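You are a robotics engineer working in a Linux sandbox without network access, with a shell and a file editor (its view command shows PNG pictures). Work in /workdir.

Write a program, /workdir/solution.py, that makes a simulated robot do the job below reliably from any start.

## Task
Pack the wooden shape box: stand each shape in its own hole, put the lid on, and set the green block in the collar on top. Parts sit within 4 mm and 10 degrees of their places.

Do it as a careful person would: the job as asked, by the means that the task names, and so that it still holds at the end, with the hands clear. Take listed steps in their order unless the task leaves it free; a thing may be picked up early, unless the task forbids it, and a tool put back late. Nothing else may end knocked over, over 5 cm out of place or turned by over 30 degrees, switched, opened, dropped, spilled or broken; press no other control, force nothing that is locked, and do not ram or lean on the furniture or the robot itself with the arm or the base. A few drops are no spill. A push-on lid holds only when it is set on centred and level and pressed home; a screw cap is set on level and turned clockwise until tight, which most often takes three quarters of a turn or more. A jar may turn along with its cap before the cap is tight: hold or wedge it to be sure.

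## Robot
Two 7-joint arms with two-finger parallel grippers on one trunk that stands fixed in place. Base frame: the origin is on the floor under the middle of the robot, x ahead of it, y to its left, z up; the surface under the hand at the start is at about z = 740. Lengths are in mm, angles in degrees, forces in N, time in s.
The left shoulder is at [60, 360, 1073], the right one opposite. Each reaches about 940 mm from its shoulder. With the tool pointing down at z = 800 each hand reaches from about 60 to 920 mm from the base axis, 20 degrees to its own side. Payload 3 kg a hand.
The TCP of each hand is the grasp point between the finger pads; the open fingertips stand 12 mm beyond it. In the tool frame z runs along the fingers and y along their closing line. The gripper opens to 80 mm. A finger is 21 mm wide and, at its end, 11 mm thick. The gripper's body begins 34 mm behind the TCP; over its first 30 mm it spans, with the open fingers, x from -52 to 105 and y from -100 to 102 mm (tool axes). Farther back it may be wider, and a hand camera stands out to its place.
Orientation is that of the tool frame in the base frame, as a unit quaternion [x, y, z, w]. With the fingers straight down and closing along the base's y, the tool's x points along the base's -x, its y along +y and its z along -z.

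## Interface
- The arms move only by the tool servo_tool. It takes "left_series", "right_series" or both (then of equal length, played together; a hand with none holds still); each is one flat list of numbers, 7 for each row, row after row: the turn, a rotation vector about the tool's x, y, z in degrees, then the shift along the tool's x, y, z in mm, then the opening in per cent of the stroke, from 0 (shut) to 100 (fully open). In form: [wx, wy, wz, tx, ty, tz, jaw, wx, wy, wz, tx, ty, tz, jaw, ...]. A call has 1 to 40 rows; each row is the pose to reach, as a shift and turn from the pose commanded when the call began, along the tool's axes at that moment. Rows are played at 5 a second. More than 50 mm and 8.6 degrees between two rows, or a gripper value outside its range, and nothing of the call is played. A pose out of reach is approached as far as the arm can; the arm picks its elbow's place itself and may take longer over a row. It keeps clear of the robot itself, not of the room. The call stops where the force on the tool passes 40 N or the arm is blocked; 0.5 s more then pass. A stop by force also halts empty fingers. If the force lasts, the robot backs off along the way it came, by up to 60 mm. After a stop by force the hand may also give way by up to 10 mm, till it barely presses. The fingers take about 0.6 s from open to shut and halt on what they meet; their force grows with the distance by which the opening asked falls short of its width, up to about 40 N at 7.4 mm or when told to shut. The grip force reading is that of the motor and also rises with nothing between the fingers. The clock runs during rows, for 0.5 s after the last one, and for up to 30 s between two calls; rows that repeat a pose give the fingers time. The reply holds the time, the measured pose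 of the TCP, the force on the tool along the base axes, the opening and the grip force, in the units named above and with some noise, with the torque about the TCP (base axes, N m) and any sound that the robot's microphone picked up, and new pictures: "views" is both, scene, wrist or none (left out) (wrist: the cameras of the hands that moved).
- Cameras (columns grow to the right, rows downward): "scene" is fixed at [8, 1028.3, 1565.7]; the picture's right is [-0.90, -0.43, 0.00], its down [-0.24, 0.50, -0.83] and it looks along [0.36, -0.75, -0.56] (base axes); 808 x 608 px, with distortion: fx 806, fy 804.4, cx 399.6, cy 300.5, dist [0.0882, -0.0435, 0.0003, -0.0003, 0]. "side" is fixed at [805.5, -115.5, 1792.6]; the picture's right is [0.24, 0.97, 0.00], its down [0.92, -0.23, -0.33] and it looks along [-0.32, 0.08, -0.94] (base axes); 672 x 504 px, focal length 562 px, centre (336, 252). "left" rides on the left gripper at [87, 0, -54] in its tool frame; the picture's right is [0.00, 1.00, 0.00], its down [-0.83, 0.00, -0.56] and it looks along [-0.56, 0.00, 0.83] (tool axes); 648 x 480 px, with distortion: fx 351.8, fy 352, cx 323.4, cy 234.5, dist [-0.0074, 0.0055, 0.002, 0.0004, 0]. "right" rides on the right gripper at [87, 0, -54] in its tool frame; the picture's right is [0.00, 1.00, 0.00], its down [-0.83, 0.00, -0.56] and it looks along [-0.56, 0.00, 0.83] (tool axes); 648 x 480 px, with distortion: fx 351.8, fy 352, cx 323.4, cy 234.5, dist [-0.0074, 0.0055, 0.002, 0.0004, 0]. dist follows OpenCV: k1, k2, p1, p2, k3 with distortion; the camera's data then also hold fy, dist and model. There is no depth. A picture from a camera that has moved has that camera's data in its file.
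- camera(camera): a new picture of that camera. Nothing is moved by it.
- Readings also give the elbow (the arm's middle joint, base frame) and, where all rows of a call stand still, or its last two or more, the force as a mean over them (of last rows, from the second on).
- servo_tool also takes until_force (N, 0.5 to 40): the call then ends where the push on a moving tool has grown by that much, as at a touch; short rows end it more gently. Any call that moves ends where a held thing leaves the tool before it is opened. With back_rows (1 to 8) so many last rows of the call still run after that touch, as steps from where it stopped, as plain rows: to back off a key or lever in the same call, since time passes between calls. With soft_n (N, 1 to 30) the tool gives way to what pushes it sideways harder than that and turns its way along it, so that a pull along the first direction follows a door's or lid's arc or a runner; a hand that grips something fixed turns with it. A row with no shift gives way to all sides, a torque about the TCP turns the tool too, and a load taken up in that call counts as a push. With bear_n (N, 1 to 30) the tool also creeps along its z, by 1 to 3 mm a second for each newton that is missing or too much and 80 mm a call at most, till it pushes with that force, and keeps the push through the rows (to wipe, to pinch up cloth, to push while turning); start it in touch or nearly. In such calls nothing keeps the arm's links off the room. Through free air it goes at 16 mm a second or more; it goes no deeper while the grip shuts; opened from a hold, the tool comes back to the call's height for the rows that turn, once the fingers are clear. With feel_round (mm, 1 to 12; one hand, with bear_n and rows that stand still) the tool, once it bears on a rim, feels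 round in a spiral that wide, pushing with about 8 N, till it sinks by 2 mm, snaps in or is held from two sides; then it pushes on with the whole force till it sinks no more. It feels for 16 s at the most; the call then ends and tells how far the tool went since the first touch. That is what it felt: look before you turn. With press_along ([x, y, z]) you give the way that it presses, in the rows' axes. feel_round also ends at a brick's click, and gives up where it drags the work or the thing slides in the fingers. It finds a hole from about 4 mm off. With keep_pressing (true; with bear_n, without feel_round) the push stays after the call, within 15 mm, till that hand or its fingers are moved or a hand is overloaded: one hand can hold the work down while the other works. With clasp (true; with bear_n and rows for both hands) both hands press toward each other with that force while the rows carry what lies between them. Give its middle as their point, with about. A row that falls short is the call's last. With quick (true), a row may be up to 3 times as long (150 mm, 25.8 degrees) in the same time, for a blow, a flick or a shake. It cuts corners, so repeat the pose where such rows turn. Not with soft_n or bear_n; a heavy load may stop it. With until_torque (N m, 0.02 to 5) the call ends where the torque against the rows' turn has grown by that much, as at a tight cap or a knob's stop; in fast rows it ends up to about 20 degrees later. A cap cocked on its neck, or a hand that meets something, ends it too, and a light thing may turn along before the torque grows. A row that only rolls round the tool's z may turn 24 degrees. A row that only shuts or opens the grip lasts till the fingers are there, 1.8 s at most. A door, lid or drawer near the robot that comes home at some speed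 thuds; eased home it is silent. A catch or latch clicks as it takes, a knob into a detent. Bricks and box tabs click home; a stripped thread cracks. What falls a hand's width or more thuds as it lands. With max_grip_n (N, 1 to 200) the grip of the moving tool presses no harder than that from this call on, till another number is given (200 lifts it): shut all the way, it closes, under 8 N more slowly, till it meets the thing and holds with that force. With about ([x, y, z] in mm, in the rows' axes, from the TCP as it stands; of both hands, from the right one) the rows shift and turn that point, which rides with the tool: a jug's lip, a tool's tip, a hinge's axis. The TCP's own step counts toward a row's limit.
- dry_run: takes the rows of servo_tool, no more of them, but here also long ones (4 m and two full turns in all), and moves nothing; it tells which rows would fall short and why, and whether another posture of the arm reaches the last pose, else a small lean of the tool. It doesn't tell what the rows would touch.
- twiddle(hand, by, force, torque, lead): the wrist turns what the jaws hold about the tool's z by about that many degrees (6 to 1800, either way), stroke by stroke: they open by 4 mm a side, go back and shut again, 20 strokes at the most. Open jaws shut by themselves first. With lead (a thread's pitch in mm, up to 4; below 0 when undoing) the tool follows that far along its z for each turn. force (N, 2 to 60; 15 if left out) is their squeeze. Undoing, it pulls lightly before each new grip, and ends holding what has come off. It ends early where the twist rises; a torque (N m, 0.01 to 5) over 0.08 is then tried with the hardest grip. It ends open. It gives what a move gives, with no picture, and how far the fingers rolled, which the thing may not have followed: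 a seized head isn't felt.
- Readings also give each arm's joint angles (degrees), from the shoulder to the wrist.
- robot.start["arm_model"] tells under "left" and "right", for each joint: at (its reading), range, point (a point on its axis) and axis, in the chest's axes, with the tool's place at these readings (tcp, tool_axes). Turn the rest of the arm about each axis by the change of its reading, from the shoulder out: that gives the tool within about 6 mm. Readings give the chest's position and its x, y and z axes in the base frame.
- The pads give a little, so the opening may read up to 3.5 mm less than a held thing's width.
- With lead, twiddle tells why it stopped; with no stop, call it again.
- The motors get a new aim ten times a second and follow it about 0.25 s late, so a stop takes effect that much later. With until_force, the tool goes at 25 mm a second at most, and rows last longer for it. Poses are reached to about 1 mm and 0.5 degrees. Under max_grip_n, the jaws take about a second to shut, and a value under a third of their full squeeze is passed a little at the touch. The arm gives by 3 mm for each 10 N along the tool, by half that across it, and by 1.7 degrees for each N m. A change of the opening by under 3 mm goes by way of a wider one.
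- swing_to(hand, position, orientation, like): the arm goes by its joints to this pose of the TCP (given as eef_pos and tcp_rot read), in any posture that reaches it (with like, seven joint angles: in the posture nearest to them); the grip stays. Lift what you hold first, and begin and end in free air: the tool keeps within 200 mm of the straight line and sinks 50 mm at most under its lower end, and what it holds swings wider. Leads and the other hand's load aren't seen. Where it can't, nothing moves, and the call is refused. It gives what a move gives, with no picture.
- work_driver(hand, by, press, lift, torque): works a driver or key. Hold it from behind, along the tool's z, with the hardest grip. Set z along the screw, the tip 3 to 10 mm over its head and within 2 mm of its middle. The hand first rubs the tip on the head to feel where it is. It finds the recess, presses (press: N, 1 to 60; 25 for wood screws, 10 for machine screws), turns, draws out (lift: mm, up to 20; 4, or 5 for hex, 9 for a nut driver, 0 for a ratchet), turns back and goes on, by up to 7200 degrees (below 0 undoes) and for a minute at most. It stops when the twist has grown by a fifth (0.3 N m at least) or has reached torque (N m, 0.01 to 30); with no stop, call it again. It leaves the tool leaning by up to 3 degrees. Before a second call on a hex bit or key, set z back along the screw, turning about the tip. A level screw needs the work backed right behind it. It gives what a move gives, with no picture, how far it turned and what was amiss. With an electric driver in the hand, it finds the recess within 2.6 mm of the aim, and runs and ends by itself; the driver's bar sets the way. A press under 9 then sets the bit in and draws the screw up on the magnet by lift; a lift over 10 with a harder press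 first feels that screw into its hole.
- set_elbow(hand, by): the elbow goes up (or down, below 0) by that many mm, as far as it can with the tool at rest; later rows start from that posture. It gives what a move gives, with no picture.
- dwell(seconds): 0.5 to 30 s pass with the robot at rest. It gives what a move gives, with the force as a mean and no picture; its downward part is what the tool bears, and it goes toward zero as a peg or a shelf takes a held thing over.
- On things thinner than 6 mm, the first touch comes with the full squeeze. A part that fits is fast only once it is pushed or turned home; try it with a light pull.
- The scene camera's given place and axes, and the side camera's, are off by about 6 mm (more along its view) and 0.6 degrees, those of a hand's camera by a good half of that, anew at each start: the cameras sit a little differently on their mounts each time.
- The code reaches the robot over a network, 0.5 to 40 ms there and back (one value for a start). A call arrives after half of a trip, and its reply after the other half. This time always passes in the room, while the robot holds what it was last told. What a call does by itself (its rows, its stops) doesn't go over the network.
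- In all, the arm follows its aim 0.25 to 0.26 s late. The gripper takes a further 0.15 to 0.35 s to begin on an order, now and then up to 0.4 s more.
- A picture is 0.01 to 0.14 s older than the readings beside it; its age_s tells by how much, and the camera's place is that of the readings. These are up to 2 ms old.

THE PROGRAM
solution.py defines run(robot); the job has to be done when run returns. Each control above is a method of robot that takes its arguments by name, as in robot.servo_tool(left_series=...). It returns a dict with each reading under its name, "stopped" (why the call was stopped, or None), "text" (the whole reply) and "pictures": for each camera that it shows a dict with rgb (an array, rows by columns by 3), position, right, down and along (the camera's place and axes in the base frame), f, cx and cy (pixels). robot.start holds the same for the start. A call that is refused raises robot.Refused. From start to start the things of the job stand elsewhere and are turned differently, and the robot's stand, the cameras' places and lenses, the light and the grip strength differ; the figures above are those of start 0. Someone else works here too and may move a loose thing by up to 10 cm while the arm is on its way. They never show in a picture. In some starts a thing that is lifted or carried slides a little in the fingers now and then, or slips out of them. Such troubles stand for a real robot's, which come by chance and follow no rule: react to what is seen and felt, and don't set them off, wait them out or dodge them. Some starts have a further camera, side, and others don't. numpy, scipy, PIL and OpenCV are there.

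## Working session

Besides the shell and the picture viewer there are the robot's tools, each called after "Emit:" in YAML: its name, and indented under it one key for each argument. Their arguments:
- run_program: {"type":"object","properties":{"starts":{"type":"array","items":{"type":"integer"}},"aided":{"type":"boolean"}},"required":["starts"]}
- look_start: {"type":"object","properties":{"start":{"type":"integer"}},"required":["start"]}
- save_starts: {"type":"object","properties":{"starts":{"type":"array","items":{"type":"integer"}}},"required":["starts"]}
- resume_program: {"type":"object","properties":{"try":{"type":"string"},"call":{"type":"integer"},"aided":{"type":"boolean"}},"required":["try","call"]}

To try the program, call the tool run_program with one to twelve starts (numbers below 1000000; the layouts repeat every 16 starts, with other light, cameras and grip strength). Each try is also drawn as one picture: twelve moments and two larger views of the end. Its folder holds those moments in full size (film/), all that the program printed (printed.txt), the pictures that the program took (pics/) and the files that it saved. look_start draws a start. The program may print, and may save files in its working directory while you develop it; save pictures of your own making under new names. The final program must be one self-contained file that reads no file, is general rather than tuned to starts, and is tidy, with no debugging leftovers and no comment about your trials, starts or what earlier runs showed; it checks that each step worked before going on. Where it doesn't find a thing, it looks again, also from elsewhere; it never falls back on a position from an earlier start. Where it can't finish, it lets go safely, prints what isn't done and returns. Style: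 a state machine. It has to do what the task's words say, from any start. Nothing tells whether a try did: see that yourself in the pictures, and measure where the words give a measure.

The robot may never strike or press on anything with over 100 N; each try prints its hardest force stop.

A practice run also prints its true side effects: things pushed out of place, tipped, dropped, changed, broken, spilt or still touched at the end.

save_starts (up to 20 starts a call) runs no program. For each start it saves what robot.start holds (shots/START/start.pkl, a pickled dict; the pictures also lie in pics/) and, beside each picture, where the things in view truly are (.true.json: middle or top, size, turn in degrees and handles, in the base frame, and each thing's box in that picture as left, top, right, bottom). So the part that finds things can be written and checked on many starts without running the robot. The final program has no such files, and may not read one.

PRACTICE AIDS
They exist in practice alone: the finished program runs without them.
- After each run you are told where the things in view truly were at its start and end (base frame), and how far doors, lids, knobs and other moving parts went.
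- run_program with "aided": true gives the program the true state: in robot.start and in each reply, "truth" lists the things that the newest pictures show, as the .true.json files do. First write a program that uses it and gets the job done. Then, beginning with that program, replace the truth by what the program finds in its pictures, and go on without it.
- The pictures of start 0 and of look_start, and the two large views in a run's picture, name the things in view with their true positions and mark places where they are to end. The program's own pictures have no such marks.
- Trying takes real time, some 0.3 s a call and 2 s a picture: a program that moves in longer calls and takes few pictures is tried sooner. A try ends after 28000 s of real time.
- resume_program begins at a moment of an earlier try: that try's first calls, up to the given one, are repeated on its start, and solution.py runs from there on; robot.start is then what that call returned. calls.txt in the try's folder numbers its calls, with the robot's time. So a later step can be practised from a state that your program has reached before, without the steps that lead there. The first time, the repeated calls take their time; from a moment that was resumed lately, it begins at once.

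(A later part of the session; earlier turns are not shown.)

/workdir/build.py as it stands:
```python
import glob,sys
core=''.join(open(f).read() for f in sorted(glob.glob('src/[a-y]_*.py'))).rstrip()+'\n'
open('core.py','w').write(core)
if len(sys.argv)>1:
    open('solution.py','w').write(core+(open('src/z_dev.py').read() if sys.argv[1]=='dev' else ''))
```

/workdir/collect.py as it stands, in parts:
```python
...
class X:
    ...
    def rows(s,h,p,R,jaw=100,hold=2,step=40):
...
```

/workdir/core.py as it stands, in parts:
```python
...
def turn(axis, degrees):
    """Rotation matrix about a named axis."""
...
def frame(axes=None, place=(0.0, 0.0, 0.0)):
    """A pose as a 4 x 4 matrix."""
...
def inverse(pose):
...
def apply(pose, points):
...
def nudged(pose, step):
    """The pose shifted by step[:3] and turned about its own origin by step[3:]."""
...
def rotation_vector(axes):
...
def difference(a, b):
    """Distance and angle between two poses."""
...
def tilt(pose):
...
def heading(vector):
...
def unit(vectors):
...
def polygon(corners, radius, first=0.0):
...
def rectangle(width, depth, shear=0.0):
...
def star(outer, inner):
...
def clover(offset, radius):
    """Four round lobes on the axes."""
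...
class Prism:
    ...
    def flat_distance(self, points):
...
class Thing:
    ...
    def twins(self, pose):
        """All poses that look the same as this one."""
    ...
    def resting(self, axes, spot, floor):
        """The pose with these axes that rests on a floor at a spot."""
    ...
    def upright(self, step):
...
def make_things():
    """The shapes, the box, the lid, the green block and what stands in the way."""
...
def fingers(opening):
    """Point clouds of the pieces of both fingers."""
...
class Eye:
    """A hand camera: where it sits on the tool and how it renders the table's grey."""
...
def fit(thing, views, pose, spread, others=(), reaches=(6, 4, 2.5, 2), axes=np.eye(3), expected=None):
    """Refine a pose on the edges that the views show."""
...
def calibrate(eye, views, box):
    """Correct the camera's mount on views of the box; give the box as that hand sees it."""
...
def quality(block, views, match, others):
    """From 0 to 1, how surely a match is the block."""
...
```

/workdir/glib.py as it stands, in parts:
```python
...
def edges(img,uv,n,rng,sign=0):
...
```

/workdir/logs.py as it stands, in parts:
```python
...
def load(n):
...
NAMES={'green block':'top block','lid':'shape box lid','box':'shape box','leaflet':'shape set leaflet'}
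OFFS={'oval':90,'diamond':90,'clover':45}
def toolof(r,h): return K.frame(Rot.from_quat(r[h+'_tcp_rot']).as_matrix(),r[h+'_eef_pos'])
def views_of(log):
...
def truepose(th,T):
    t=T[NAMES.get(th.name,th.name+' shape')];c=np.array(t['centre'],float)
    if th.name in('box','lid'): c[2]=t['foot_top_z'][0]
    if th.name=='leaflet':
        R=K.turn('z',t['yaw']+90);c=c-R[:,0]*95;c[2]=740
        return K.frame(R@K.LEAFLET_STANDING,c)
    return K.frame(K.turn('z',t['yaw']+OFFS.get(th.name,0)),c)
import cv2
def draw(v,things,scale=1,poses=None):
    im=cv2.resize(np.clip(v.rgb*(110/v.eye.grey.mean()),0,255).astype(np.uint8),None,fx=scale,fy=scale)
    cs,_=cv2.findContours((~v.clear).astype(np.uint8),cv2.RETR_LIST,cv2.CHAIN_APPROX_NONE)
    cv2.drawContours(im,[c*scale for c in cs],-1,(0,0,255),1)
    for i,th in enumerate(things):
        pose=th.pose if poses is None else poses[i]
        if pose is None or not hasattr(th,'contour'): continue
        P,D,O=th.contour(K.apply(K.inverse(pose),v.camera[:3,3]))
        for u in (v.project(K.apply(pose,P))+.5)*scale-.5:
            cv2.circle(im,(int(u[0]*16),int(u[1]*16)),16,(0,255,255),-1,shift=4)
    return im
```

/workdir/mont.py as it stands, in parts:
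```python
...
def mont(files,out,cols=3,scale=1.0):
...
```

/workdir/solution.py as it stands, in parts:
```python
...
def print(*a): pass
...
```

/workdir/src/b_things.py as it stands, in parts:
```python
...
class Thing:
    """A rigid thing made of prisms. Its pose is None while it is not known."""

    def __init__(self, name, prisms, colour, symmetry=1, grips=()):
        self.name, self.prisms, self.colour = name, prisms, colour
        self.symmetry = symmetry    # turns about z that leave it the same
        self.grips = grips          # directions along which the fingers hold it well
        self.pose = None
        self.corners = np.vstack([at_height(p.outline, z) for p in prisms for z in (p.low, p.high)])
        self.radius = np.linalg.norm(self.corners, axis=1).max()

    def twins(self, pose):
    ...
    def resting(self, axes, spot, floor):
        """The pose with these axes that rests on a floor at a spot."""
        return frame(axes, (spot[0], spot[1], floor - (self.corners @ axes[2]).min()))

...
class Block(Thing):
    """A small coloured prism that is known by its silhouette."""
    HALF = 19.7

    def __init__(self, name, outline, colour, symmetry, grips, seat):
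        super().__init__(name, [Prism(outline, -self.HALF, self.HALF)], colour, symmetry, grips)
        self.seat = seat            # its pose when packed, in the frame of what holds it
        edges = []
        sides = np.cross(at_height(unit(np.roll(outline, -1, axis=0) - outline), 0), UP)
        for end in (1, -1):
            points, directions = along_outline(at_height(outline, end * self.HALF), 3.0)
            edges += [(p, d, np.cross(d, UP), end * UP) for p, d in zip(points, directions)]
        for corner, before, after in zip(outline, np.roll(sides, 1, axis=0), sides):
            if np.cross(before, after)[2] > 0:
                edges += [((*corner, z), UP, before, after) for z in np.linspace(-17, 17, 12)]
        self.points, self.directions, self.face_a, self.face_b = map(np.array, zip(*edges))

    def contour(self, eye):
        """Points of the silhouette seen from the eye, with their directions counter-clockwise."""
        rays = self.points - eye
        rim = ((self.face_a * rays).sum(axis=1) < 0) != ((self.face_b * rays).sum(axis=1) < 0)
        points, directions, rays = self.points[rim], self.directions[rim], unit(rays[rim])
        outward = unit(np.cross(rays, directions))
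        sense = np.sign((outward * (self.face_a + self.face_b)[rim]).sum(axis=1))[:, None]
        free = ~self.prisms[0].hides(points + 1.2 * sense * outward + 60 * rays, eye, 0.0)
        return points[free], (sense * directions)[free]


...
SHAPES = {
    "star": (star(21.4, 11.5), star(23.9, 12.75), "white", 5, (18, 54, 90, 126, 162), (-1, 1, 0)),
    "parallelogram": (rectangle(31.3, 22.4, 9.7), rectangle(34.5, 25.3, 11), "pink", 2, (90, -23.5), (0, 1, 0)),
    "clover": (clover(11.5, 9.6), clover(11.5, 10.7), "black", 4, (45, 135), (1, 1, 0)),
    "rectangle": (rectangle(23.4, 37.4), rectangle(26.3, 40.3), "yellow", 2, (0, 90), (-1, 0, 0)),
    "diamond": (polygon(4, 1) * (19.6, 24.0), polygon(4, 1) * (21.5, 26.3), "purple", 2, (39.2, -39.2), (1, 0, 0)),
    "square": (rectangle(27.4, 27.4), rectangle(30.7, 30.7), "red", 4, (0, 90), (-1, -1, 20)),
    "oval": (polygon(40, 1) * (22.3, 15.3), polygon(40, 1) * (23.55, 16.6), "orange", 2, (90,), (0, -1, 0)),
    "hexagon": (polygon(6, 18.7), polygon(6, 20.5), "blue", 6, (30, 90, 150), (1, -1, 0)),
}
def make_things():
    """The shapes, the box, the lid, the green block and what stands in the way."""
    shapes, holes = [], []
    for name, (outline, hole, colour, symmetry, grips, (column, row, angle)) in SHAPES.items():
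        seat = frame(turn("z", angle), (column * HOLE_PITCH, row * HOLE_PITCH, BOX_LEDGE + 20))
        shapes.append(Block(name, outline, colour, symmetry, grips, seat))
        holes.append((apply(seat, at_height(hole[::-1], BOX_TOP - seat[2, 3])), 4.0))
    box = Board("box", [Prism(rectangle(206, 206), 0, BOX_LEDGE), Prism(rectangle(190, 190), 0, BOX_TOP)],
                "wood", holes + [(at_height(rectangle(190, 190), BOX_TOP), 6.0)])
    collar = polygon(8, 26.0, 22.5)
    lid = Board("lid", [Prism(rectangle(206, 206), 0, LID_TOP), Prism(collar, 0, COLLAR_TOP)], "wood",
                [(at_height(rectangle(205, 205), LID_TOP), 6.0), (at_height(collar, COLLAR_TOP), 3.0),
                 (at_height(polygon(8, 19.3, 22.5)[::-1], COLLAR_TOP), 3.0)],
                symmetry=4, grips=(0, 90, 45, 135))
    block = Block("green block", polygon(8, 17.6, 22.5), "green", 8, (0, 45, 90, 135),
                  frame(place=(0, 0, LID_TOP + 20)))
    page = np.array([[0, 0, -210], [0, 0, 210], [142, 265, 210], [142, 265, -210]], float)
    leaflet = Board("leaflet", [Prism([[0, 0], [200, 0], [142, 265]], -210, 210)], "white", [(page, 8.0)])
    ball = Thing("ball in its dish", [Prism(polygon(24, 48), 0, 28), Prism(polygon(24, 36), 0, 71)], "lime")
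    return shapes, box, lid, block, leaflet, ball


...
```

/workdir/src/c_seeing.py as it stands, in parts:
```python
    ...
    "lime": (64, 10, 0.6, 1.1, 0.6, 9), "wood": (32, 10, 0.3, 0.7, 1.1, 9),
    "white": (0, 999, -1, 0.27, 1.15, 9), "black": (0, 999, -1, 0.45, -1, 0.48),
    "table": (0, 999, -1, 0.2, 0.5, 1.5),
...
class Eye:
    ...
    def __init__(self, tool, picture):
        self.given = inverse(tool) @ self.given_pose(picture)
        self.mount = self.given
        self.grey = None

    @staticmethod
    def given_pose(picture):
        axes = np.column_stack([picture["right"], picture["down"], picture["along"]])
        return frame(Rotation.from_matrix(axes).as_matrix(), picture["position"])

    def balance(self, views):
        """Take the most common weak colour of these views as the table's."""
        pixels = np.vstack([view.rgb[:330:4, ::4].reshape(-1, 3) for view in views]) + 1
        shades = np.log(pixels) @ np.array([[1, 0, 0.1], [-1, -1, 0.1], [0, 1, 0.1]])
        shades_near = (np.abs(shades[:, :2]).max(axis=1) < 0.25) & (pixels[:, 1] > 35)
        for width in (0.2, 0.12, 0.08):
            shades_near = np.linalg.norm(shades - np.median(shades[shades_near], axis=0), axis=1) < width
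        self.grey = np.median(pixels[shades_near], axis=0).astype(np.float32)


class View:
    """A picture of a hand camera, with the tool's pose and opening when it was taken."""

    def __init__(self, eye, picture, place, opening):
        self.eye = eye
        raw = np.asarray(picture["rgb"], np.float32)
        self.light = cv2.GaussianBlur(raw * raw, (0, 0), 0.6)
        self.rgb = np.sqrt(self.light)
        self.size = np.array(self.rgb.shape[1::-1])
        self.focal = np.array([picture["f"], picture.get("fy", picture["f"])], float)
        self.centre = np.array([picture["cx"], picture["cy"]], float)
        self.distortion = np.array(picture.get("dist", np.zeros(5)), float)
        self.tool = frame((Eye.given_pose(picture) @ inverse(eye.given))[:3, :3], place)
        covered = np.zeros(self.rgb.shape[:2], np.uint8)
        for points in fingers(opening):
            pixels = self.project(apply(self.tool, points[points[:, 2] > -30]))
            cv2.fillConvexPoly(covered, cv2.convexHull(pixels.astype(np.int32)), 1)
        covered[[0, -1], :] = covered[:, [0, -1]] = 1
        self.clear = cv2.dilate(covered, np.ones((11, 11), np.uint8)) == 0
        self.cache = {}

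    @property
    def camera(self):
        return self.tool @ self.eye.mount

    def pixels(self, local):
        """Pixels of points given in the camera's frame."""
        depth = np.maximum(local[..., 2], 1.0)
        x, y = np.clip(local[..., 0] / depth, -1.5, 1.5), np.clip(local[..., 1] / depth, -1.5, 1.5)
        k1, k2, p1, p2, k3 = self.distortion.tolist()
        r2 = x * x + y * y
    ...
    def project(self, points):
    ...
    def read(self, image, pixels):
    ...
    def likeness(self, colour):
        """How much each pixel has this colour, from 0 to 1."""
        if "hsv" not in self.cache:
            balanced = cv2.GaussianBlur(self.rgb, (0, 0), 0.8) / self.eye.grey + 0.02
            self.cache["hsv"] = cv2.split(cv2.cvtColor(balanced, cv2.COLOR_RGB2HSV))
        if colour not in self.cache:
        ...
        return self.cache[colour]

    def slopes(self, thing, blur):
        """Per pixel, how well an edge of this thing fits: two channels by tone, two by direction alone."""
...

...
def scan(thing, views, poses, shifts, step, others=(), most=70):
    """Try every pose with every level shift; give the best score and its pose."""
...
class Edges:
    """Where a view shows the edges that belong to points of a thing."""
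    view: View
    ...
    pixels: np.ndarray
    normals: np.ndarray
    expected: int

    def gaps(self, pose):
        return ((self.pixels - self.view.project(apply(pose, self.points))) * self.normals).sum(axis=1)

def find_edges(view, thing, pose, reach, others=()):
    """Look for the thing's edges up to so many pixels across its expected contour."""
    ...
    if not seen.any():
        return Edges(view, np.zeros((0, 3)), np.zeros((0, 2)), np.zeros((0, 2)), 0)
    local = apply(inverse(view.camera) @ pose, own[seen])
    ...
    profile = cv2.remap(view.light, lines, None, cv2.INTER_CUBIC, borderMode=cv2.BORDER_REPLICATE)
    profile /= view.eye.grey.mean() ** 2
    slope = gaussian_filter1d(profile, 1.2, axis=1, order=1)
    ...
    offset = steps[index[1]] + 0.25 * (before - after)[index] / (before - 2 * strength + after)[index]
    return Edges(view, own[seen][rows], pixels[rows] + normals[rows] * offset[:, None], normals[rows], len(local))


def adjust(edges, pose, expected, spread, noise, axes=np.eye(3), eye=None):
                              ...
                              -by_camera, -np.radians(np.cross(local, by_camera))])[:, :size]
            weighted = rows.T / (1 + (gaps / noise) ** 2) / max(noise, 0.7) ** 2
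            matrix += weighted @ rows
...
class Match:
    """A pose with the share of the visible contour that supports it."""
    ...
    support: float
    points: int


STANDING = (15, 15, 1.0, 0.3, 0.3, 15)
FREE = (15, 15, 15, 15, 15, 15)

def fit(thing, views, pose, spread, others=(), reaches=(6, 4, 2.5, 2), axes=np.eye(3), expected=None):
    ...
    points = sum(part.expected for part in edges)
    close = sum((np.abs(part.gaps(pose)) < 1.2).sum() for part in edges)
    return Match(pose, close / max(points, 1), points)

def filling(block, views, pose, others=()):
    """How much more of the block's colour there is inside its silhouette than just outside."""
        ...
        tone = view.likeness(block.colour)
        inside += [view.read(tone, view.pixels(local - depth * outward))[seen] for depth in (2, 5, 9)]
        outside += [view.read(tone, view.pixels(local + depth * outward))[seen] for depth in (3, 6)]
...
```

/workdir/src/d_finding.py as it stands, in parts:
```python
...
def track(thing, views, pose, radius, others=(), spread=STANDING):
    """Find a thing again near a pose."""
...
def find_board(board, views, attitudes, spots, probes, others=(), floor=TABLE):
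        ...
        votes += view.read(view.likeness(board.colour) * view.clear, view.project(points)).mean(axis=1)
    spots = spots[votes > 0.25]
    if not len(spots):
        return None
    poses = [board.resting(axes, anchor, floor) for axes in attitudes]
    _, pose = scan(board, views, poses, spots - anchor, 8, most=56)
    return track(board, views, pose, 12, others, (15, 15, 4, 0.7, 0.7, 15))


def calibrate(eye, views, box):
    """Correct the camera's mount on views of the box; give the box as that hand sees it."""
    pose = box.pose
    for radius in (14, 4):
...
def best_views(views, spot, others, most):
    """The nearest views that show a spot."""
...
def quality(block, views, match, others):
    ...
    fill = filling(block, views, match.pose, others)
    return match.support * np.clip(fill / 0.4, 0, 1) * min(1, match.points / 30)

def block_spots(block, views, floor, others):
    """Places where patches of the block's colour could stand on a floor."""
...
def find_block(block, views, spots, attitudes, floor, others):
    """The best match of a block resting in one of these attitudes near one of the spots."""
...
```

```bash
cd /workdir; python3 - <<'E'
s=open('src/d_finding.py').read()
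a=s.index('    spots = spots[votes > 0.25]');b=s.index('def calibrate')
s=s[:a]+'''    spots = spots[votes > 0.25]
    poses = [board.resting(axes, anchor, floor) for axes in attitudes]
    matches = []
    while len(spots) and len(matches) < 4 and not any(match.support > 0.85 for match in matches):
        _, pose = scan(board, views, poses, spots - anchor, 8, most=56)
        matches.append(track(board, views, pose, 12, others, (15, 15, 4, 0.7, 0.7, 15)))
        spots = spots[np.linalg.norm(spots - pose[:2, 3], axis=1) > 100]
    return max(matches, key=lambda match: match.support * match.points ** 0.3, default=None)


'''+s[b:]
open('src/d_finding.py','w').write(s)
s=open('logs.py').read()
s=s.replace("    return K.frame(K.turn('z',t['yaw']+OFFS","    if th.name=='star': c=c-K.turn('z',t['yaw'])[:,1]*2.06\n    return K.frame(K.turn('z',t['yaw']+OFFS")
open('logs.py','w').write(s)
E
python3 build.py; OMP_NUM_THREADS=1 python3 t9.py 19 20 | cut -c1-70; python3 t7.py >/dev/null; cat > t10.py <<'E'
from t9 import *
cal=pickle.load(open('cal.pkl','rb'))
def one(n):
    log,T=load(n);eyes,V=views_of(log)
    sh,box,lid,blk,leaf,ball=K.make_things();al=sh+[blk]
    for h in eyes: eyes[h].mount=cal[n,h][0]
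    for t in al+[box,lid,leaf]: t.pose=truepose(t,T)
    out=[]
    for b in al:
        v=[v for v in V if v.tag=='look '+NAMES.get(b.name,b.name+' shape')][0]
        oth=[t for t in al+[box,lid,leaf] if t is not b]
        q,p=K.find_block(b,[v],[b.pose[:3,3]+[5,-5,0]],b.upright(7.5),740,oth)
        if p is None: out.append([np.nan]*8);continue
        m=K.fit(b,[v],p,K.STANDING,oth,(2,));f=K.fit(b,[v],p,K.FREE,oth,(2,2,2))
        d=min(((K.difference(x,b.pose)) for x in b.twins(p)),key=lambda d:d[1])
        fp=b.pose;big=[box,lid,leaf];fq=0
        for w in [w for w in V if w.tag.startswith('look') or w.tag=='survey']:
            sp=[s for s in K.block_spots(b,[w],740,big) if np.linalg.norm(s-fp[:3,3])>45]
            if sp: fq=max(fq,K.find_block(b,[w],sp,b.upright(15),740,big)[0])
        out.append([*d,q,m.support,K.filling(b,[v],p,oth),f.pose[2,3]-760,K.tilt(f.pose),fq])
    return out
if __name__=='__main__':
    cv2.setNumThreads(1)
    with Pool(2) as p: R=np.array(p.map(one,range(17,33)))
    for i,nm in enumerate(list(K.SHAPES)+['green']):
        r=R[:,i];print('%-9s'%nm[:9],'pos %.1f %.1f yaw %.1f %.1f'%(np.nanmedian(r[:,0]),np.nanmax(r[:,0]),np.nanmedian(r[:,1]),np.nanmax(r[:,1])),'q',np.sort(r[:,2])[[0,1,8]],'fill',np.sort(r[:,4])[[0,1,8]],'dz %.1f+-%.1f tilt %.1f'%(np.nanmedian(r[:,5]),np.nanstd(r[:,5]),np.nanmedian(r[:,6])),'false',np.sort(r[:,7])[[8,-2,-1]],np.isnan(r[:,0]).sum(),17+np.nanargmin(r[:,2]))
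E
OMP_NUM_THREADS=1 python3 t10.py
```

```text
19 box 2.6/0.2 1.00 1.00 1.00 lid 1.1/0.7 0.82 leaf 4.2/1.4 0.87 | st 
20 box 13.9/0.4 0.72 1.00 1.00 lid 1.2/1.1 0.91 leaf 4.3/1.8 0.97 | st
star      pos 4.4 4.9 yaw 0.5 0.7 q [0.59 0.88 0.97] fill [0.25 0.43 0.73] dz -4.6+-0.8 tilt 0.2 false [0.54 0.67 0.69] 0 19
parallelo pos 1.6 2.3 yaw 0.4 1.1 q [0.87 0.9  0.97] fill [0.85 0.86 0.99] dz -0.7+-1.1 tilt 0.9 false [0. 0. 0.] 0 22
clover    pos 0.6 1.8 yaw 0.4 1.0 q [0.7  0.72 0.78] fill [0.48 0.49 0.74] dz -0.1+-0.6 tilt 1.4 false [0.73 0.88 0.93] 0 17
rectangle pos 1.5 2.2 yaw 0.2 0.6 q [0.92 0.94 0.98] fill [0.71 0.82 0.9 ] dz -1.4+-0.8 tilt 0.3 false [0.26 0.37 0.39] 0 26
diamond   pos 1.6 3.5 yaw 0.4 1.1 q [0.64 0.83 0.92] fill [0.84 0.93 1.  ] dz -1.1+-1.1 tilt 1.3 false [0. 0. 0.] 0 26
square    pos 0.7 1.8 yaw 0.5 1.4 q [0.9  0.9  0.95] fill [0.87 0.91 1.  ] dz 0.9+-1.2 tilt 1.1 false [0.12 0.35  nan] 1 20
oval      pos 0.9 2.5 yaw 0.6 2.6 q [0.88 0.89 0.95] fill [0.74 0.76 0.85] dz 0.2+-0.8 tilt 1.2 false [0.   0.38 0.39] 0 26
hexagon   pos 0.8 1.3 yaw 0.6 3.3 q [0.83 0.87 0.95] fill [0.93 0.93 1.  ] dz 0.3+-1.1 tilt 1.3 false [0.5  0.7  0.75] 0 24
green     pos 1.0 2.7 yaw 0.9 3.2 q [0.75 0.8  0.91] fill [0.89 0.92 0.94] dz 0.4+-1.2 tilt 1.0 false [0. 0. 0.] 0 26
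```

```bash
cd /workdir; python3 - <<'E'
s=open('logs.py').read()
s=s.replace("P,D,O=th.contour","P,D=th.contour")
s+='''
def crop(v,th,pose,r=60,scale=3,edges=None,txt=''):
    im=draw(v,[th],scale,[pose]);c=(v.project(pose[:3,3])*scale).astype(int)
    if edges is not None:
        for u in (edges.pixels+.5)*scale-.5: cv2.circle(im,(int(u[0]*16),int(u[1]*16)),16,(255,0,255),-1,shift=4)
    im=cv2.getRectSubPix(im,(2*r*scale,2*r*scale),(float(c[0]),float(c[1])));cv2.putText(im,txt,(20,20),0,.6,(255,255,0),1);return im
'''
open('logs.py','w').write(s)
E
cat > t11.py <<'E'
from t9 import *
from mont import mont
cal=pickle.load(open('cal.pkl','rb'))
ims=[];fs=[]
for n in (17,19,20,24,26,28):
    log,T=load(n);eyes,V=views_of(log)
    sh,box,lid,blk,leaf,ball=K.make_things();al=sh+[blk]
    for h in eyes: eyes[h].mount=cal[n,h][0]
    for t in al+[box,lid,leaf]: t.pose=truepose(t,T)
    for b in (sh[0],sh[2],sh[7]):
        v=[v for v in V if v.tag=='look '+NAMES.get(b.name,b.name+' shape')][0]
        oth=[t for t in al+[box,lid,leaf] if t is not b]
        q,p=K.find_block(b,[v],[b.pose[:3,3]+[5,-5,0]],b.upright(7.5),740,oth)
        if b is not sh[7] and n in(17,19,26): ims.append(crop(v,b,p,edges=K.find_edges(v,b,p,2),txt='%d %.2f'%(n,q),r=65,scale=2))
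        fp=b.pose;big=[box,lid,leaf];fq=(0,)
        for w in [w for w in V if w.tag.startswith('look') or w.tag=='survey']:
            sp=[s for s in K.block_spots(b,[w],740,big) if np.linalg.norm(s-fp[:3,3])>45]
            if sp:
                q,p=K.find_block(b,[w],sp,b.upright(15),740,big)
                if q>fq[0]: fq=(q,p,w)
        if fq[0]>.45: fs.append(crop(fq[2],b,fq[1],txt='%s %d %.2f'%(b.name,n,fq[0]),r=43))
mont(ims+fs,'v/a.png',6,1)
E
python3 t11.py
```

```text
(no output)
```

View /workdir/v/a.png

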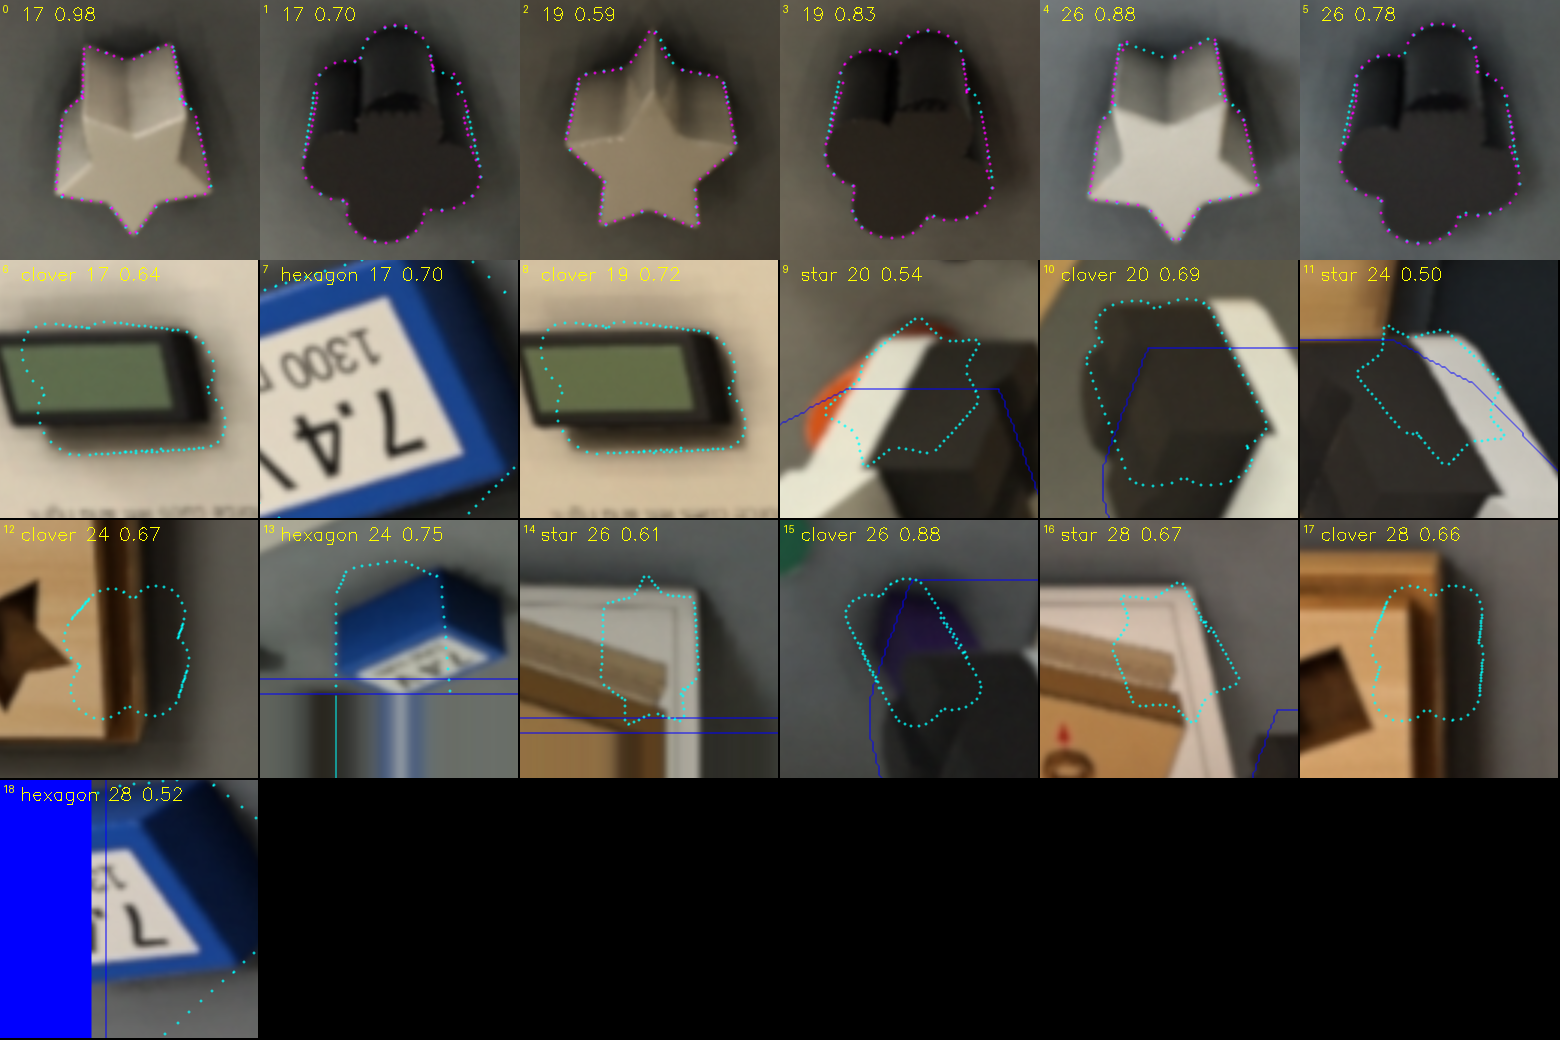

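```bash
cd /workdir; python3 - <<'E'
s=open('src/c_seeing.py').read()
a=s.index('    def balance(self, views):');b=s.index('class View:')
s=s[:a]+'''

def table_colour(pixels, guess):
    """The most common colour near a guess, and the share of the pixels that have it."""
    mix = np.array([[1, 0, 0.1], [-1, -1, 0.1], [0, 1, 0.1]])
    shades, middle = np.log(pixels + 1) @ mix, np.log(guess + 1) @ mix
    for width in (0.28, 0.2, 0.14, 0.1):
        near = np.linalg.norm(shades - middle, axis=1) < width
        if not near.any():
            return guess, 0.0
        middle = np.median(shades[near], axis=0)
    return np.median(pixels[near], axis=0).astype(np.float32), near.mean()


'''+s[b:]
s=s.replace("\n\n\n\ndef table_colour","\n\n\ndef table_colour")
s=s.replace('''        self.grey = None
''','''        self.grey = np.full(3, 85, np.float32)
''')
s=s.replace('''        return frame(Rotation.from_matrix(axes).as_matrix(), picture["position"])
''','''        return frame(Rotation.from_matrix(axes).as_matrix(), picture["position"])

    def balance(self, views):
        self.grey, _ = table_colour(np.vstack([view.samples() for view in views]), self.grey)
        for view in views:
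            view.prepare()
''')
a=s.index('        covered = np.zeros(');b=s.index('    @property\n    def camera')
s=s[:a]+'''        self.opening = opening
        self.prepare()

    def samples(self):
        return self.rgb[:2 * self.size[1] // 3:5, ::5].reshape(-1, 3)

    def prepare(self):
        """Work out what depends on the eye's calibration: the fingers' cover and the table's colour."""
        covered = np.zeros(self.rgb.shape[:2], np.uint8)
        for points in fingers(self.opening):
            pixels = self.project(apply(self.tool, points[points[:, 2] > -30]))
            cv2.fillConvexPoly(covered, cv2.convexHull(pixels.astype(np.int32)), 1)
        covered[[0, -1], :] = covered[:, [0, -1]] = 1
        self.clear = cv2.dilate(covered, np.ones((11, 11), np.uint8)) == 0
        grey, share = table_colour(self.samples(), self.eye.grey)
        self.grey = grey if share > 0.25 else self.eye.grey
        self.cache = {}

'''+s[b:]
s=s.replace("/ self.eye.grey +","/ self.grey +").replace("view.eye.grey.mean()","view.grey.mean()")
s=s.replace('''    normals: np.ndarray
    expected: int
''','''    normals: np.ndarray
    crisp: np.ndarray       # whether each is a sharp edge that runs the right way
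    expected: int           # points of the contour that are in sight
    whole: int              # points of the contour
''')
s=s.replace("np.zeros((0, 2)), np.zeros((0, 2)), 0)","np.zeros((0, 2)), np.zeros((0, 2)), np.zeros(0, bool), 0, len(own))")
s=s.replace('''    return Edges(view, own[seen][rows], pixels[rows] + normals[rows] * offset[:, None], normals[rows], len(local))
''','''    pixels, normals = pixels[rows] + normals[rows] * offset[:, None], normals[rows]
    flank = np.minimum(np.roll(strength, 6, axis=1), np.roll(strength, -6, axis=1))[index]
    gradient = view.read(view.gradient(), pixels)
    across = np.einsum("nck,nk->nc", gradient, normals)
    crisp = (flank < 0.45 * strength[index]) & ((across ** 2).sum(axis=1) > 0.85 * (gradient ** 2).sum(axis=(1, 2)))
    return Edges(view, own[seen][rows], pixels, normals, crisp, len(local), len(own))
''')
s=s.replace('''            gx, gy = (cv2.Sobel(np.log(self.rgb / self.grey + 0.3), -1, *d, scale=1 / 8) for d in ((1, 0), (0, 1)))
''','''            gx, gy = np.moveaxis(self.gradient(), -1, 0)
''')
s=s.replace('''    def slopes(self, thing, blur):''','''    def gradient(self):
        """Per pixel and colour channel, the relative change to the right and downward."""
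        if "gradient" not in self.cache:
            levels = np.log(self.rgb / self.grey + 0.3)
            self.cache["gradient"] = np.stack([cv2.Sobel(levels, -1, *d, scale=1 / 8) for d in ((1, 0), (0, 1))], -1)
        return self.cache["gradient"]

    def slopes(self, thing, blur):''')
s=s.replace("weighted = rows.T / (1","weighted = rows.T * np.where(part.crisp, 1, 0.2) / (1")
s=s.replace('''    points: int


STANDING''','''    points: int
    in_sight: float


STANDING''')
s=s.replace('''    close = sum((np.abs(part.gaps(pose)) < 1.2).sum() for part in edges)
    return Match(pose, close / max(points, 1), points)''','''    close = sum((part.crisp & (np.abs(part.gaps(pose)) < 1.3)).sum() for part in edges)
    return Match(pose, close / max(points, 1), points, max(part.expected / max(part.whole, 1) for part in edges))''')
s=s.replace("for depth in (2, 5, 9)]","for depth in (2, 6, 10, 14)]")
s=s.replace('"white": (0, 999, -1, 0.27,','"white": (0, 999, -1, 0.3,')
open('src/c_seeing.py','w').write(s)
s=open('src/d_finding.py').read()
s=s.replace("np.clip(fill / 0.4, 0, 1) * min(1, match.points / 30)","np.clip(fill / 0.45, 0, 1) * min(1, match.in_sight / 0.6)")
open('src/d_finding.py','w').write(s)
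s=open('logs.py').read()
s=s.replace("    if th.name=='star': c=c-K.turn('z',t['yaw'])[:,1]*2.06\n","")
s+='''
def scene(n):
    cal=pickle.load(open('cal.pkl','rb'))
    log,T=load(n);eyes,V=views_of(log)
    sh,box,lid,blk,leaf,ball=K.make_things();al=sh+[blk]
    for h in eyes: eyes[h].mount=cal[n,h][0]
    for v in V: v.prepare()
    for t in al+[box,lid,leaf]: t.pose=truepose(t,T)
    return T,eyes,V,al,box,lid,leaf
'''
open('logs.py','w').write(s)
E
python3 build.py; cat > t12.py <<'E'
from t9 import *
def one(n):
    T,eyes,V,al,box,lid,leaf=scene(n);out=[]
    for k,b in enumerate(al):
        oth=[t for t in al+[box,lid,leaf] if t is not b]
        for v in V:
            if not v.tag.startswith('look') or np.linalg.norm(v.camera[:3,3]-b.pose[:3,3])>230 or not K.best_views([v],b.pose[:3,3],oth,1): continue
            m=K.track(b,[v],b.pose,5,oth,(15,15,.05,.05,.05,15))
            if m.support<.55 or m.in_sight<.8: continue
            e=K.find_edges(v,b,m.pose,2.5,oth);p=m.pose
            def d(P,q=p): return ((v.project(K.apply(q,P))-v.project(K.apply(p,e.points)))*e.normals).sum(1)
            P=e.points;r=np.linalg.norm(P[:,:2],axis=1)
            pr=b.prisms[0];nrm=K.unit(np.c_[pr.flat_distance(P+[1,0,0])-pr.flat_distance(P-[1,0,0]),pr.flat_distance(P+[0,1,0])-pr.flat_distance(P-[0,1,0]),0*r])
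            if b.name in('star','clover'): c=[d(P+P*[1,1,0]*.01),d(P+nrm*.1)*10]
            elif b.name=='parallelogram': c=[d(P+np.c_[P[:,0]-P[:,1]*9.7/22.4,0*r,0*r]*.01),d(P+P*[0,1,0]*.01),d(P+P[:,[1]]*[.01,0,0])]
            elif b.symmetry==2: c=[d(P*[1.01,1,1]),d(P*[1,1.01,1])]
            else: c=[d(P*[1.01,1.01,1])]
            c+=[d(P+np.outer(P[:,2]>19,[0,0,.1]))*10,d(P-np.outer(P[:,2]<-19,[0,0,.1]))*10]
            N=np.c_[d(P+[.1,0,0]),d(P+[0,.1,0]),d(P,K.nudged(p,np.array([0,0,0,0,0,.1])))]
            g=e.gaps(p);ok=e.crisp&(abs(g)<2);A=np.c_[np.array(c).T,g][ok];N=N[ok]
            A=A-N@np.linalg.lstsq(N,A,rcond=None)[0];out.append((k,A,K.apply(K.inverse(b.pose),p[:3,3])[:2]))
    return out
if __name__=='__main__':
    cv2.setNumThreads(1)
    with Pool(2) as p: R=sum(p.map(one,range(17,33)),[])
    for i,nm in enumerate(list(K.SHAPES)+['green']):
        A=np.vstack([a for k,a,_ in R if k==i]);w=np.ones(len(A))
        for _ in range(8):
            x=np.linalg.lstsq(A[:,:-1]*w[:,None],A[:,-1]*w,rcond=None)[0];r=A[:,-1]-A[:,:-1]@x;w=1/np.sqrt(1+(r/.4)**2)
        print(nm,sum(k==i for k,_,_ in R),x,'res %.2f -> %.2f'%(1.48*np.median(abs(A[:,-1])),1.48*np.median(abs(r))),np.mean([o for k,_,o in R if k==i],0))
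E
OMP_NUM_THREADS=1 python3 t12.py
```

```text
star 27 [ 10.68  -0.02 -18.48  22.91] res 1.08 -> 0.27 [-0.   -1.93]
parallelogram 31 [ 4.81  5.03  2.41 -7.62  8.9 ] res 0.47 -> 0.32 [0.05 0.2 ]
clover 26 [ 11.72  -0.07 -16.85  23.64] res 0.67 -> 0.54 [ 0.03 -0.08]
rectangle 27 [  8.56   8.23 -12.84  16.04] res 0.47 -> 0.26 [-0.07  0.11]
diamond 28 [-1.03 -0.97  0.71 -1.83] res 0.58 -> 0.51 [-0.07 -0.08]
square 32 [ 4.84 -5.73  6.65] res 0.45 -> 0.40 [-0.12  0.16]
oval 28 [ 1.81  1.64 -2.5   2.56] res 0.34 -> 0.29 [-0.19  0.18]
hexagon 28 [ 5.42 -7.58  8.63] res 0.49 -> 0.42 [-0.09 -0.02]
green 29 [ 3.58 -5.03  5.57] res 0.52 -> 0.43 [ 0.02 -0.1 ]
```

```bash
cd /workdir; python3 - <<'E'
s=open('t12.py').read()
s=s.replace("c+=[d(P+np.outer(P[:,2]>19,[0,0,.1]))*10,d(P-np.outer(P[:,2]<-19,[0,0,.1]))*10]","c+=[d(P+np.outer(np.sign(P[:,2])*(abs(P[:,2])>19),[0,0,.1]))*10]")
s=s.replace("np.vstack([a for k,a,_ in R if k==i]);","np.vstack([a for k,a,_ in R if k==i]);")
open('t12.py','w').write(s)
s=open('logs.py').read()
s=s.replace("    return K.frame(K.turn('z',t['yaw']+OFFS","    if th.name=='star': c=c-K.turn('z',t['yaw'])[:,1]*2.0\n    return K.frame(K.turn('z',t['yaw']+OFFS")
open('logs.py','w').write(s)
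E
OMP_NUM_THREADS=1 python3 t12.py
```

```text
star 25 [-2.12 -0.07 -0.33] res 1.10 -> 0.28 [-0.05  0.  ]
parallelogram 31 [-0.44 -0.19  0.19 -0.4 ] res 0.47 -> 0.32 [0.05 0.2 ]
clover 26 [-1.09 -0.07  0.85] res 0.67 -> 0.55 [ 0.03 -0.08]
rectangle 27 [-0.56 -0.92 -0.21] res 0.47 -> 0.27 [-0.07  0.11]
diamond 28 [-0.23 -0.16 -0.4 ] res 0.58 -> 0.52 [-0.07 -0.08]
square 32 [ 0.91 -0.32] res 0.45 -> 0.40 [-0.12  0.16]
oval 28 [ 0.22  0.05 -0.29] res 0.34 -> 0.29 [-0.19  0.18]
hexagon 28 [ 0.26 -0.49] res 0.49 -> 0.42 [-0.09 -0.02]
green 29 [ 0.22 -0.4 ] res 0.52 -> 0.44 [ 0.02 -0.1 ]
```

```bash
cd /workdir; python3 - <<'E'
s=open('src/b_things.py').read()
for a,b in [("HALF = 19.7","HALF = 19.4     # outline and height are those of the silhouette, less than the truth by the bevel\n    bevel = 0.6"),("star(21.4, 11.5)","star(20.8, 11.2)"),("rectangle(31.3, 22.4, 9.7)","rectangle(31.2, 22.35, 9.7)"),("clover(11.5, 9.6)","clover(11.35, 9.45)"),("rectangle(23.4, 37.4)","rectangle(23.3, 37.1)"),("(19.6, 24.0)","(19.55, 23.95)"),("rectangle(27.4, 27.4)","rectangle(27.6, 27.6)"),("(22.3, 15.3)","(22.35, 15.3)"),("polygon(6, 18.7)","polygon(6, 18.75)"),("17.6, 22.5","17.65, 22.5"),
 ("floor - (self.corners","floor + self.bevel - (self.corners"),('while it is not known."""\n','while it is not known."""\n    bevel = 0.0\n')]:
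    assert a in s,a
    s=s.replace(a,b)
open('src/b_things.py','w').write(s)
s=open('t10.py').read()
a=s.index("    log,T=load(n)");b=s.index("    out=[]")
s=s[:a]+"    T,eyes,V,al,box,lid,leaf=scene(n)\n"+s[b:]
open('t10.py','w').write(s)
E
python3 build.py; OMP_NUM_THREADS=1 python3 t10.py; cat > t13.py <<'E'
from logs import *
from mont import mont
log=pickle.load(open('runs/003_start0/log.pkl','rb'));st=pickle.load(open('shots/0/start.pkl','rb'))
_,T=load(32)
sh,box,lid,blk,leaf,ball=K.make_things();al=sh+[blk]
for t in al+[box,lid,leaf]: t.pose=truepose(t,T)
eyes={h:K.Eye(toolof(st,h),st['pictures'][h]) for h in('left','right')};V={};C=[]
for h,r,t in log:
    if h in r['pictures']:
        v=K.View(eyes[h],r['pictures'][h],r[h+'_eef_pos'],r[h+'_grip_width']);V[t]=v
        if t=='calR': C.append(v)
m=K.calibrate(eyes['right'],C,box);box.pose=m.pose;eyes['right'].balance(C);print(m.support,(K.inverse(eyes['right'].given)@eyes['right'].mount)[:3,3])
for v in V.values(): v.prepare()
def six(p,ref): return np.r_[p[:3,3],K.rotation_vector(p[:3,:3]@ref[:3,:3].T)]
ims=[]
for nm,b in(('oval',sh[6]),('rect',sh[3]),('star',sh[0]),('clover',sh[2])):
    ref=None
    for tag in('above','pre','low'):
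        v=V.get(nm+' '+tag)
        if v is None: continue
        m=K.track(b,[v],b.pose,6,spread=(15,15,.2,.1,.1,15));b.pose=m.pose;print(nm,tag,m.pose[:3,3],'%.1f'%K.heading(m.pose[:,0]),'%.2f %.2f'%(m.support,K.quality(b,[v],m,())))
    ref=K.inverse(v.tool)@b.pose;print('   ref',ref[:3,3])
    for tag in('shut','up','over','hover'):
        v=V.get(nm+' '+tag)
        if v is None: continue
        m=K.fit(b,[v],v.tool@ref,(10,10,10,5,10,10),axes=v.tool[:3,:3],reaches=(12,8,5,3,2))
        bx=K.fit(box,[v],box.pose,(5,5,1,.3,.3,2),[]) if tag in('over','hover') else None
        print('  ',tag,six(K.inverse(v.tool)@m.pose,ref),'%.2f %.2f %.2f'%(m.support,m.in_sight,K.filling(b,[v],m.pose)),'' if bx is None else ('box',six(bx.pose,box.pose),round(bx.support,2),bx.points))
        if tag=='hover': ims.append(draw(v,[b,box],1,[m.pose,bx.pose]))
    v=V[nm+' done'];m=K.fit(b,[v],box.pose@b.seat,K.FREE);print('   seat',six(K.inverse(box.pose@b.seat)@m.pose,np.eye(4)),'%.2f %.2f'%(m.support,K.filling(b,[v],m.pose,[box])))
mont(ims,'v/a.png',4,.62)
E
python3 t13.py
```

```text
star      pos 0.8 1.9 yaw 0.4 0.8 q [0.84 0.9  0.96] fill [0.55 0.56 0.77] dz -0.2+-0.8 tilt 0.5 false [0.39 0.52 0.67] 0 26
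parallelo pos 0.9 2.1 yaw 0.3 1.0 q [0.78 0.85 0.97] fill [0.94 0.96 0.97] dz -0.0+-1.0 tilt 0.6 false [0. 0. 0.] 0 22
clover    pos 2.3 3.0 yaw 0.7 18.1 q [0.36 0.52 0.69] fill [0.51 0.6  0.76] dz 1.9+-1.6 tilt 1.7 false [0.47 0.62 0.62] 0 18
rectangle pos 0.6 1.3 yaw 0.3 0.5 q [0.86 0.89 0.98] fill [0.78 0.86 0.94] dz -0.1+-0.7 tilt 0.5 false [0.13 0.25 0.25] 0 26
diamond   pos 1.0 2.6 yaw 0.4 1.5 q [0.64 0.64 0.8 ] fill [0.87 0.95 0.99] dz -0.4+-1.3 tilt 1.1 false [0. 0. 0.] 0 26
square    pos 0.7 1.4 yaw 0.4 1.1 q [0.7  0.82 0.92] fill [0.89 0.92 1.  ] dz 0.4+-1.1 tilt 0.7 false [0.08 0.13  nan] 1 26
oval      pos 0.7 1.6 yaw 0.3 1.4 q [0.83 0.86 0.92] fill [0.71 0.82 0.9 ] dz 0.4+-0.8 tilt 0.9 false [0.   0.22 0.27] 0 29
hexagon   pos 0.8 1.3 yaw 0.7 2.0 q [0.7  0.72 0.83] fill [0.94 0.95 1.  ] dz 0.2+-0.9 tilt 1.1 false [0.2  0.36 0.39] 0 29
green     pos 1.0 2.5 yaw 0.9 2.9 q [0.69 0.7  0.83] fill [0.94 0.94 0.96] dz 0.1+-1.2 tilt 0.7 false [0. 0. 0.] 0 26
0.998167379352474 [ 4.89 -2.44 -0.75]
oval above [ 557.2  -176.46  759.98] -105.0 0.86 0.86
oval pre [ 557.38 -176.32  760.28] -104.8 0.84 0.84
oval low [ 557.07 -177.03  760.54] -105.1 0.81 0.81
   ref [ 0.03  0.31 17.86]
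   shut [ 0.2   0.27 17.92 -0.2  -0.72  0.19] 0.84 0.67 0.75 
   up [ 0.07  0.17 18.   -0.55 -0.22  0.17] 0.98 0.69 0.86 
   over [-0.11  0.33 18.52  0.33 -2.63  1.23] 0.95 0.67 0.80 ('box', array([594.8 ,  24.99, 739.83,  -0.05,  -0.03,   0.  ]), np.float64(0.79), 266)
   hover [-0.08  0.14 18.38 -1.11 -1.49 -0.92] 0.93 0.67 0.85 ('box', array([594.79,  24.94, 739.72,  -0.  ,   0.02,   0.01]), np.float64(0.72), 222)
   seat [ 0.66  0.95  0.26 -0.31  4.44 -0.38] 0.66 0.99
rect above [ 618.57 -368.86  760.  ] 117.7 1.00 1.00
rect pre [ 618.6  -368.72  760.22] 117.7 1.00 1.00
rect low [ 618.14 -368.68  760.32] 117.6 0.97 0.97
   ref [-0.05  0.79 15.98]
   shut [-0.19  0.03 16.23  0.21 -1.02 -0.02] 0.97 0.53 0.86 
   up [-0.14  0.12 16.06  0.22  0.88 -0.27] 0.97 0.53 0.85 
   over [-0.84  0.   17.18  0.19 -3.45 -1.61] 1.00 0.56 0.84 ('box', array([594.51,  25.52, 739.7 ,   0.  ,  -0.04,  -0.04]), np.float64(0.73), 284)
   hover [ 0.32  0.24 15.37 -0.28  2.28 -0.69] 0.94 0.53 0.84 ('box', array([594.77,  25.49, 739.62,   0.02,  -0.07,  -0.01]), np.float64(0.72), 232)
   seat [-0.29 -0.81  2.45 -4.06 -0.74 -0.28] 0.83 0.98
star above [ 720.41 -332.92  759.91] 171.9 0.94 0.94
star pre [ 720.36 -333.04  759.84] 171.9 0.97 0.97
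star low [ 720.43 -333.06  760.16] 171.9 0.97 0.97
   ref [-2.37  1.15 17.05]
   shut [-1.71  2.56 16.62 -0.22 -0.53 -3.07] 0.98 0.69 0.73 
   up [-1.45  2.59 16.42 -0.31 -0.51 -3.16] 1.00 0.69 0.72 
   over [-1.37  2.65 16.43 -0.36 -0.38 -2.96] 0.86 0.69 0.87 ('box', array([594.82,  25.43, 739.47,   0.15,  -0.05,   0.12]), np.float64(0.77), 176)
   hover [-1.68  2.59 16.76 -0.25 -0.14 -2.55] 0.91 0.69 0.68 ('box', array([595.04,  25.69, 739.91,  -0.  ,  -0.03,   0.03]), np.float64(0.67), 156)
   seat [-0.96  0.09 -0.31  1.37  0.07  1.67] 0.65 0.88
clover above [414.48  21.29 760.05] 39.3 0.67 0.67
clover pre [414.37  21.29 760.08] 40.3 0.70 0.70
clover low [414.46  21.2  760.51] 39.8 0.63 0.63
   ref [ 2.51  0.37 16.71]
   shut [ 5.59  0.17 15.48 -0.48 -1.6  -0.77] 0.68 0.65 0.84 
   up [ 5.47  0.16 15.53  0.03 -1.49 -0.19] 0.86 0.65 0.88 
   over [ 5.05  0.23 15.76  1.26 -1.67  1.99] 0.75 0.65 0.77 ('box', array([595.05,  25.66, 739.74,  -0.03,   0.02,   0.  ]), np.float64(0.65), 227)
   hover [ 5.81 -0.2  15.71 -0.47 -3.76 -0.73] 0.68 0.65 0.74 ('box', array([595.31,  25.51, 739.72,   0.06,  -0.03,  -0.05]), np.float64(0.56), 183)
   seat [ 0.61 -0.66  2.39  0.28 -0.05 -0.31] 0.58 0.91
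```

```bash
cd /workdir; cat >> t13.py <<'E'
ims=[]
b=sh[2]
for tag in('pre','low','up'):
    v=V['clover '+tag];v.eye.grey=v.eye.grey*.6
    p=b.pose if tag!='up' else K.fit(b,[v],v.tool@ref,(10,10,10,5,10,10),axes=v.tool[:3,:3],reaches=(12,8,5,3,2)).pose
    ims.append(crop(v,b,p,r=130,scale=2,edges=K.find_edges(v,b,p,4)));v.eye.grey/=.6
mont(ims,'v/a.png',3,1)
E
python3 t13.py >/dev/null
```

```text
(no output)
```

View /workdir/v/a.png

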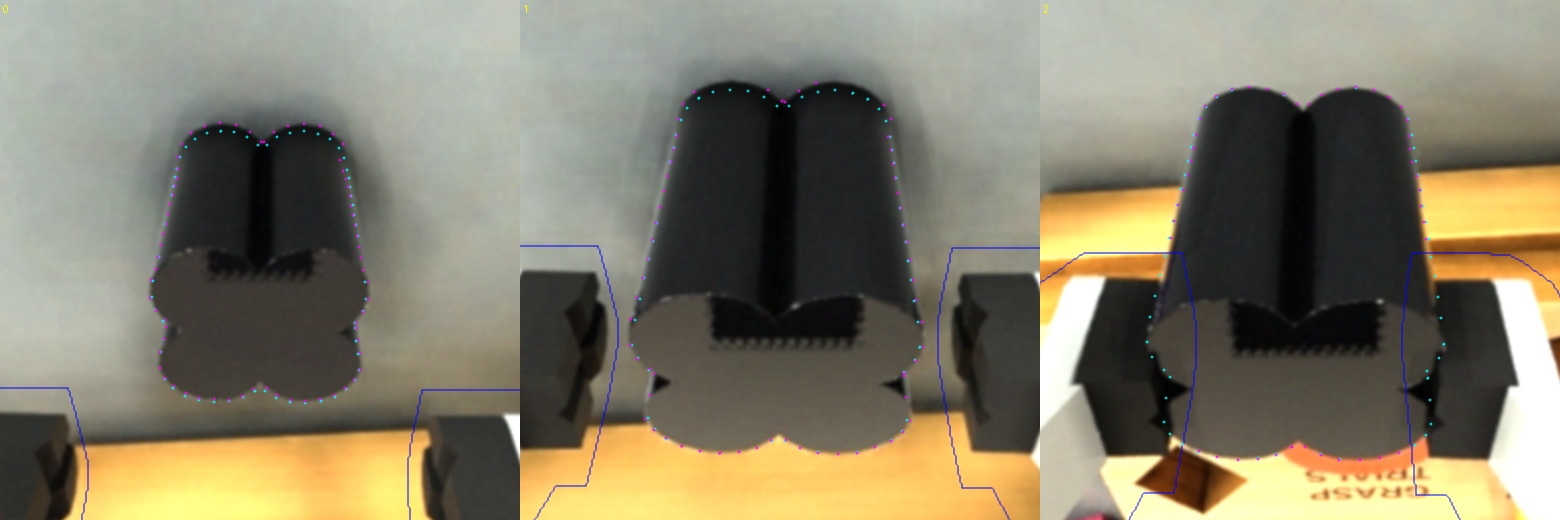

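```bash
cd /workdir; sed -i 's/clover(11.35, 9.45)/clover(11.5, 9.8)/' src/b_things.py; python3 build.py; python3 - <<'E'
s=open('t12.py').read()
s=s.replace("            N=np.c_[","            c+=[d(P+nrm*.1*(abs(P[:,2:])<19))*10]\n            N=np.c_[").replace("m.support<.55","m.support<.45")
open('t12.py','w').write(s)
E
OMP_NUM_THREADS=1 python3 t12.py
```

```text
star 31 [-1.49  0.09 -0.03  0.25] res 0.27 -> 0.24 [ 0.12 -0.03]
parallelogram 31 [ 0.22  0.49  0.24 -0.23 -0.08] res 0.33 -> 0.31 [0.05 0.2 ]
clover 26 [-0.03 -0.19  0.64 -0.27] res 0.59 -> 0.41 [ 0.05 -0.1 ]
rectangle 27 [ 0.44  0.28 -0.05 -0.12] res 0.28 -> 0.27 [-0.07  0.08]
diamond 29 [-0.34 -0.09 -0.12 -0.  ] res 0.54 -> 0.52 [-0.07 -0.13]
square 32 [ 0.92 -0.22 -0.14] res 0.39 -> 0.39 [-0.15  0.17]
oval 28 [-0.49 -0.63  0.18  0.12] res 0.30 -> 0.29 [-0.22  0.19]
hexagon 28 [ 0.  -0.2  0. ] res 0.44 -> 0.42 [-0.08 -0.02]
green 29 [-0.09 -0.09  0.01] res 0.45 -> 0.43 [ 0.01 -0.08]
```

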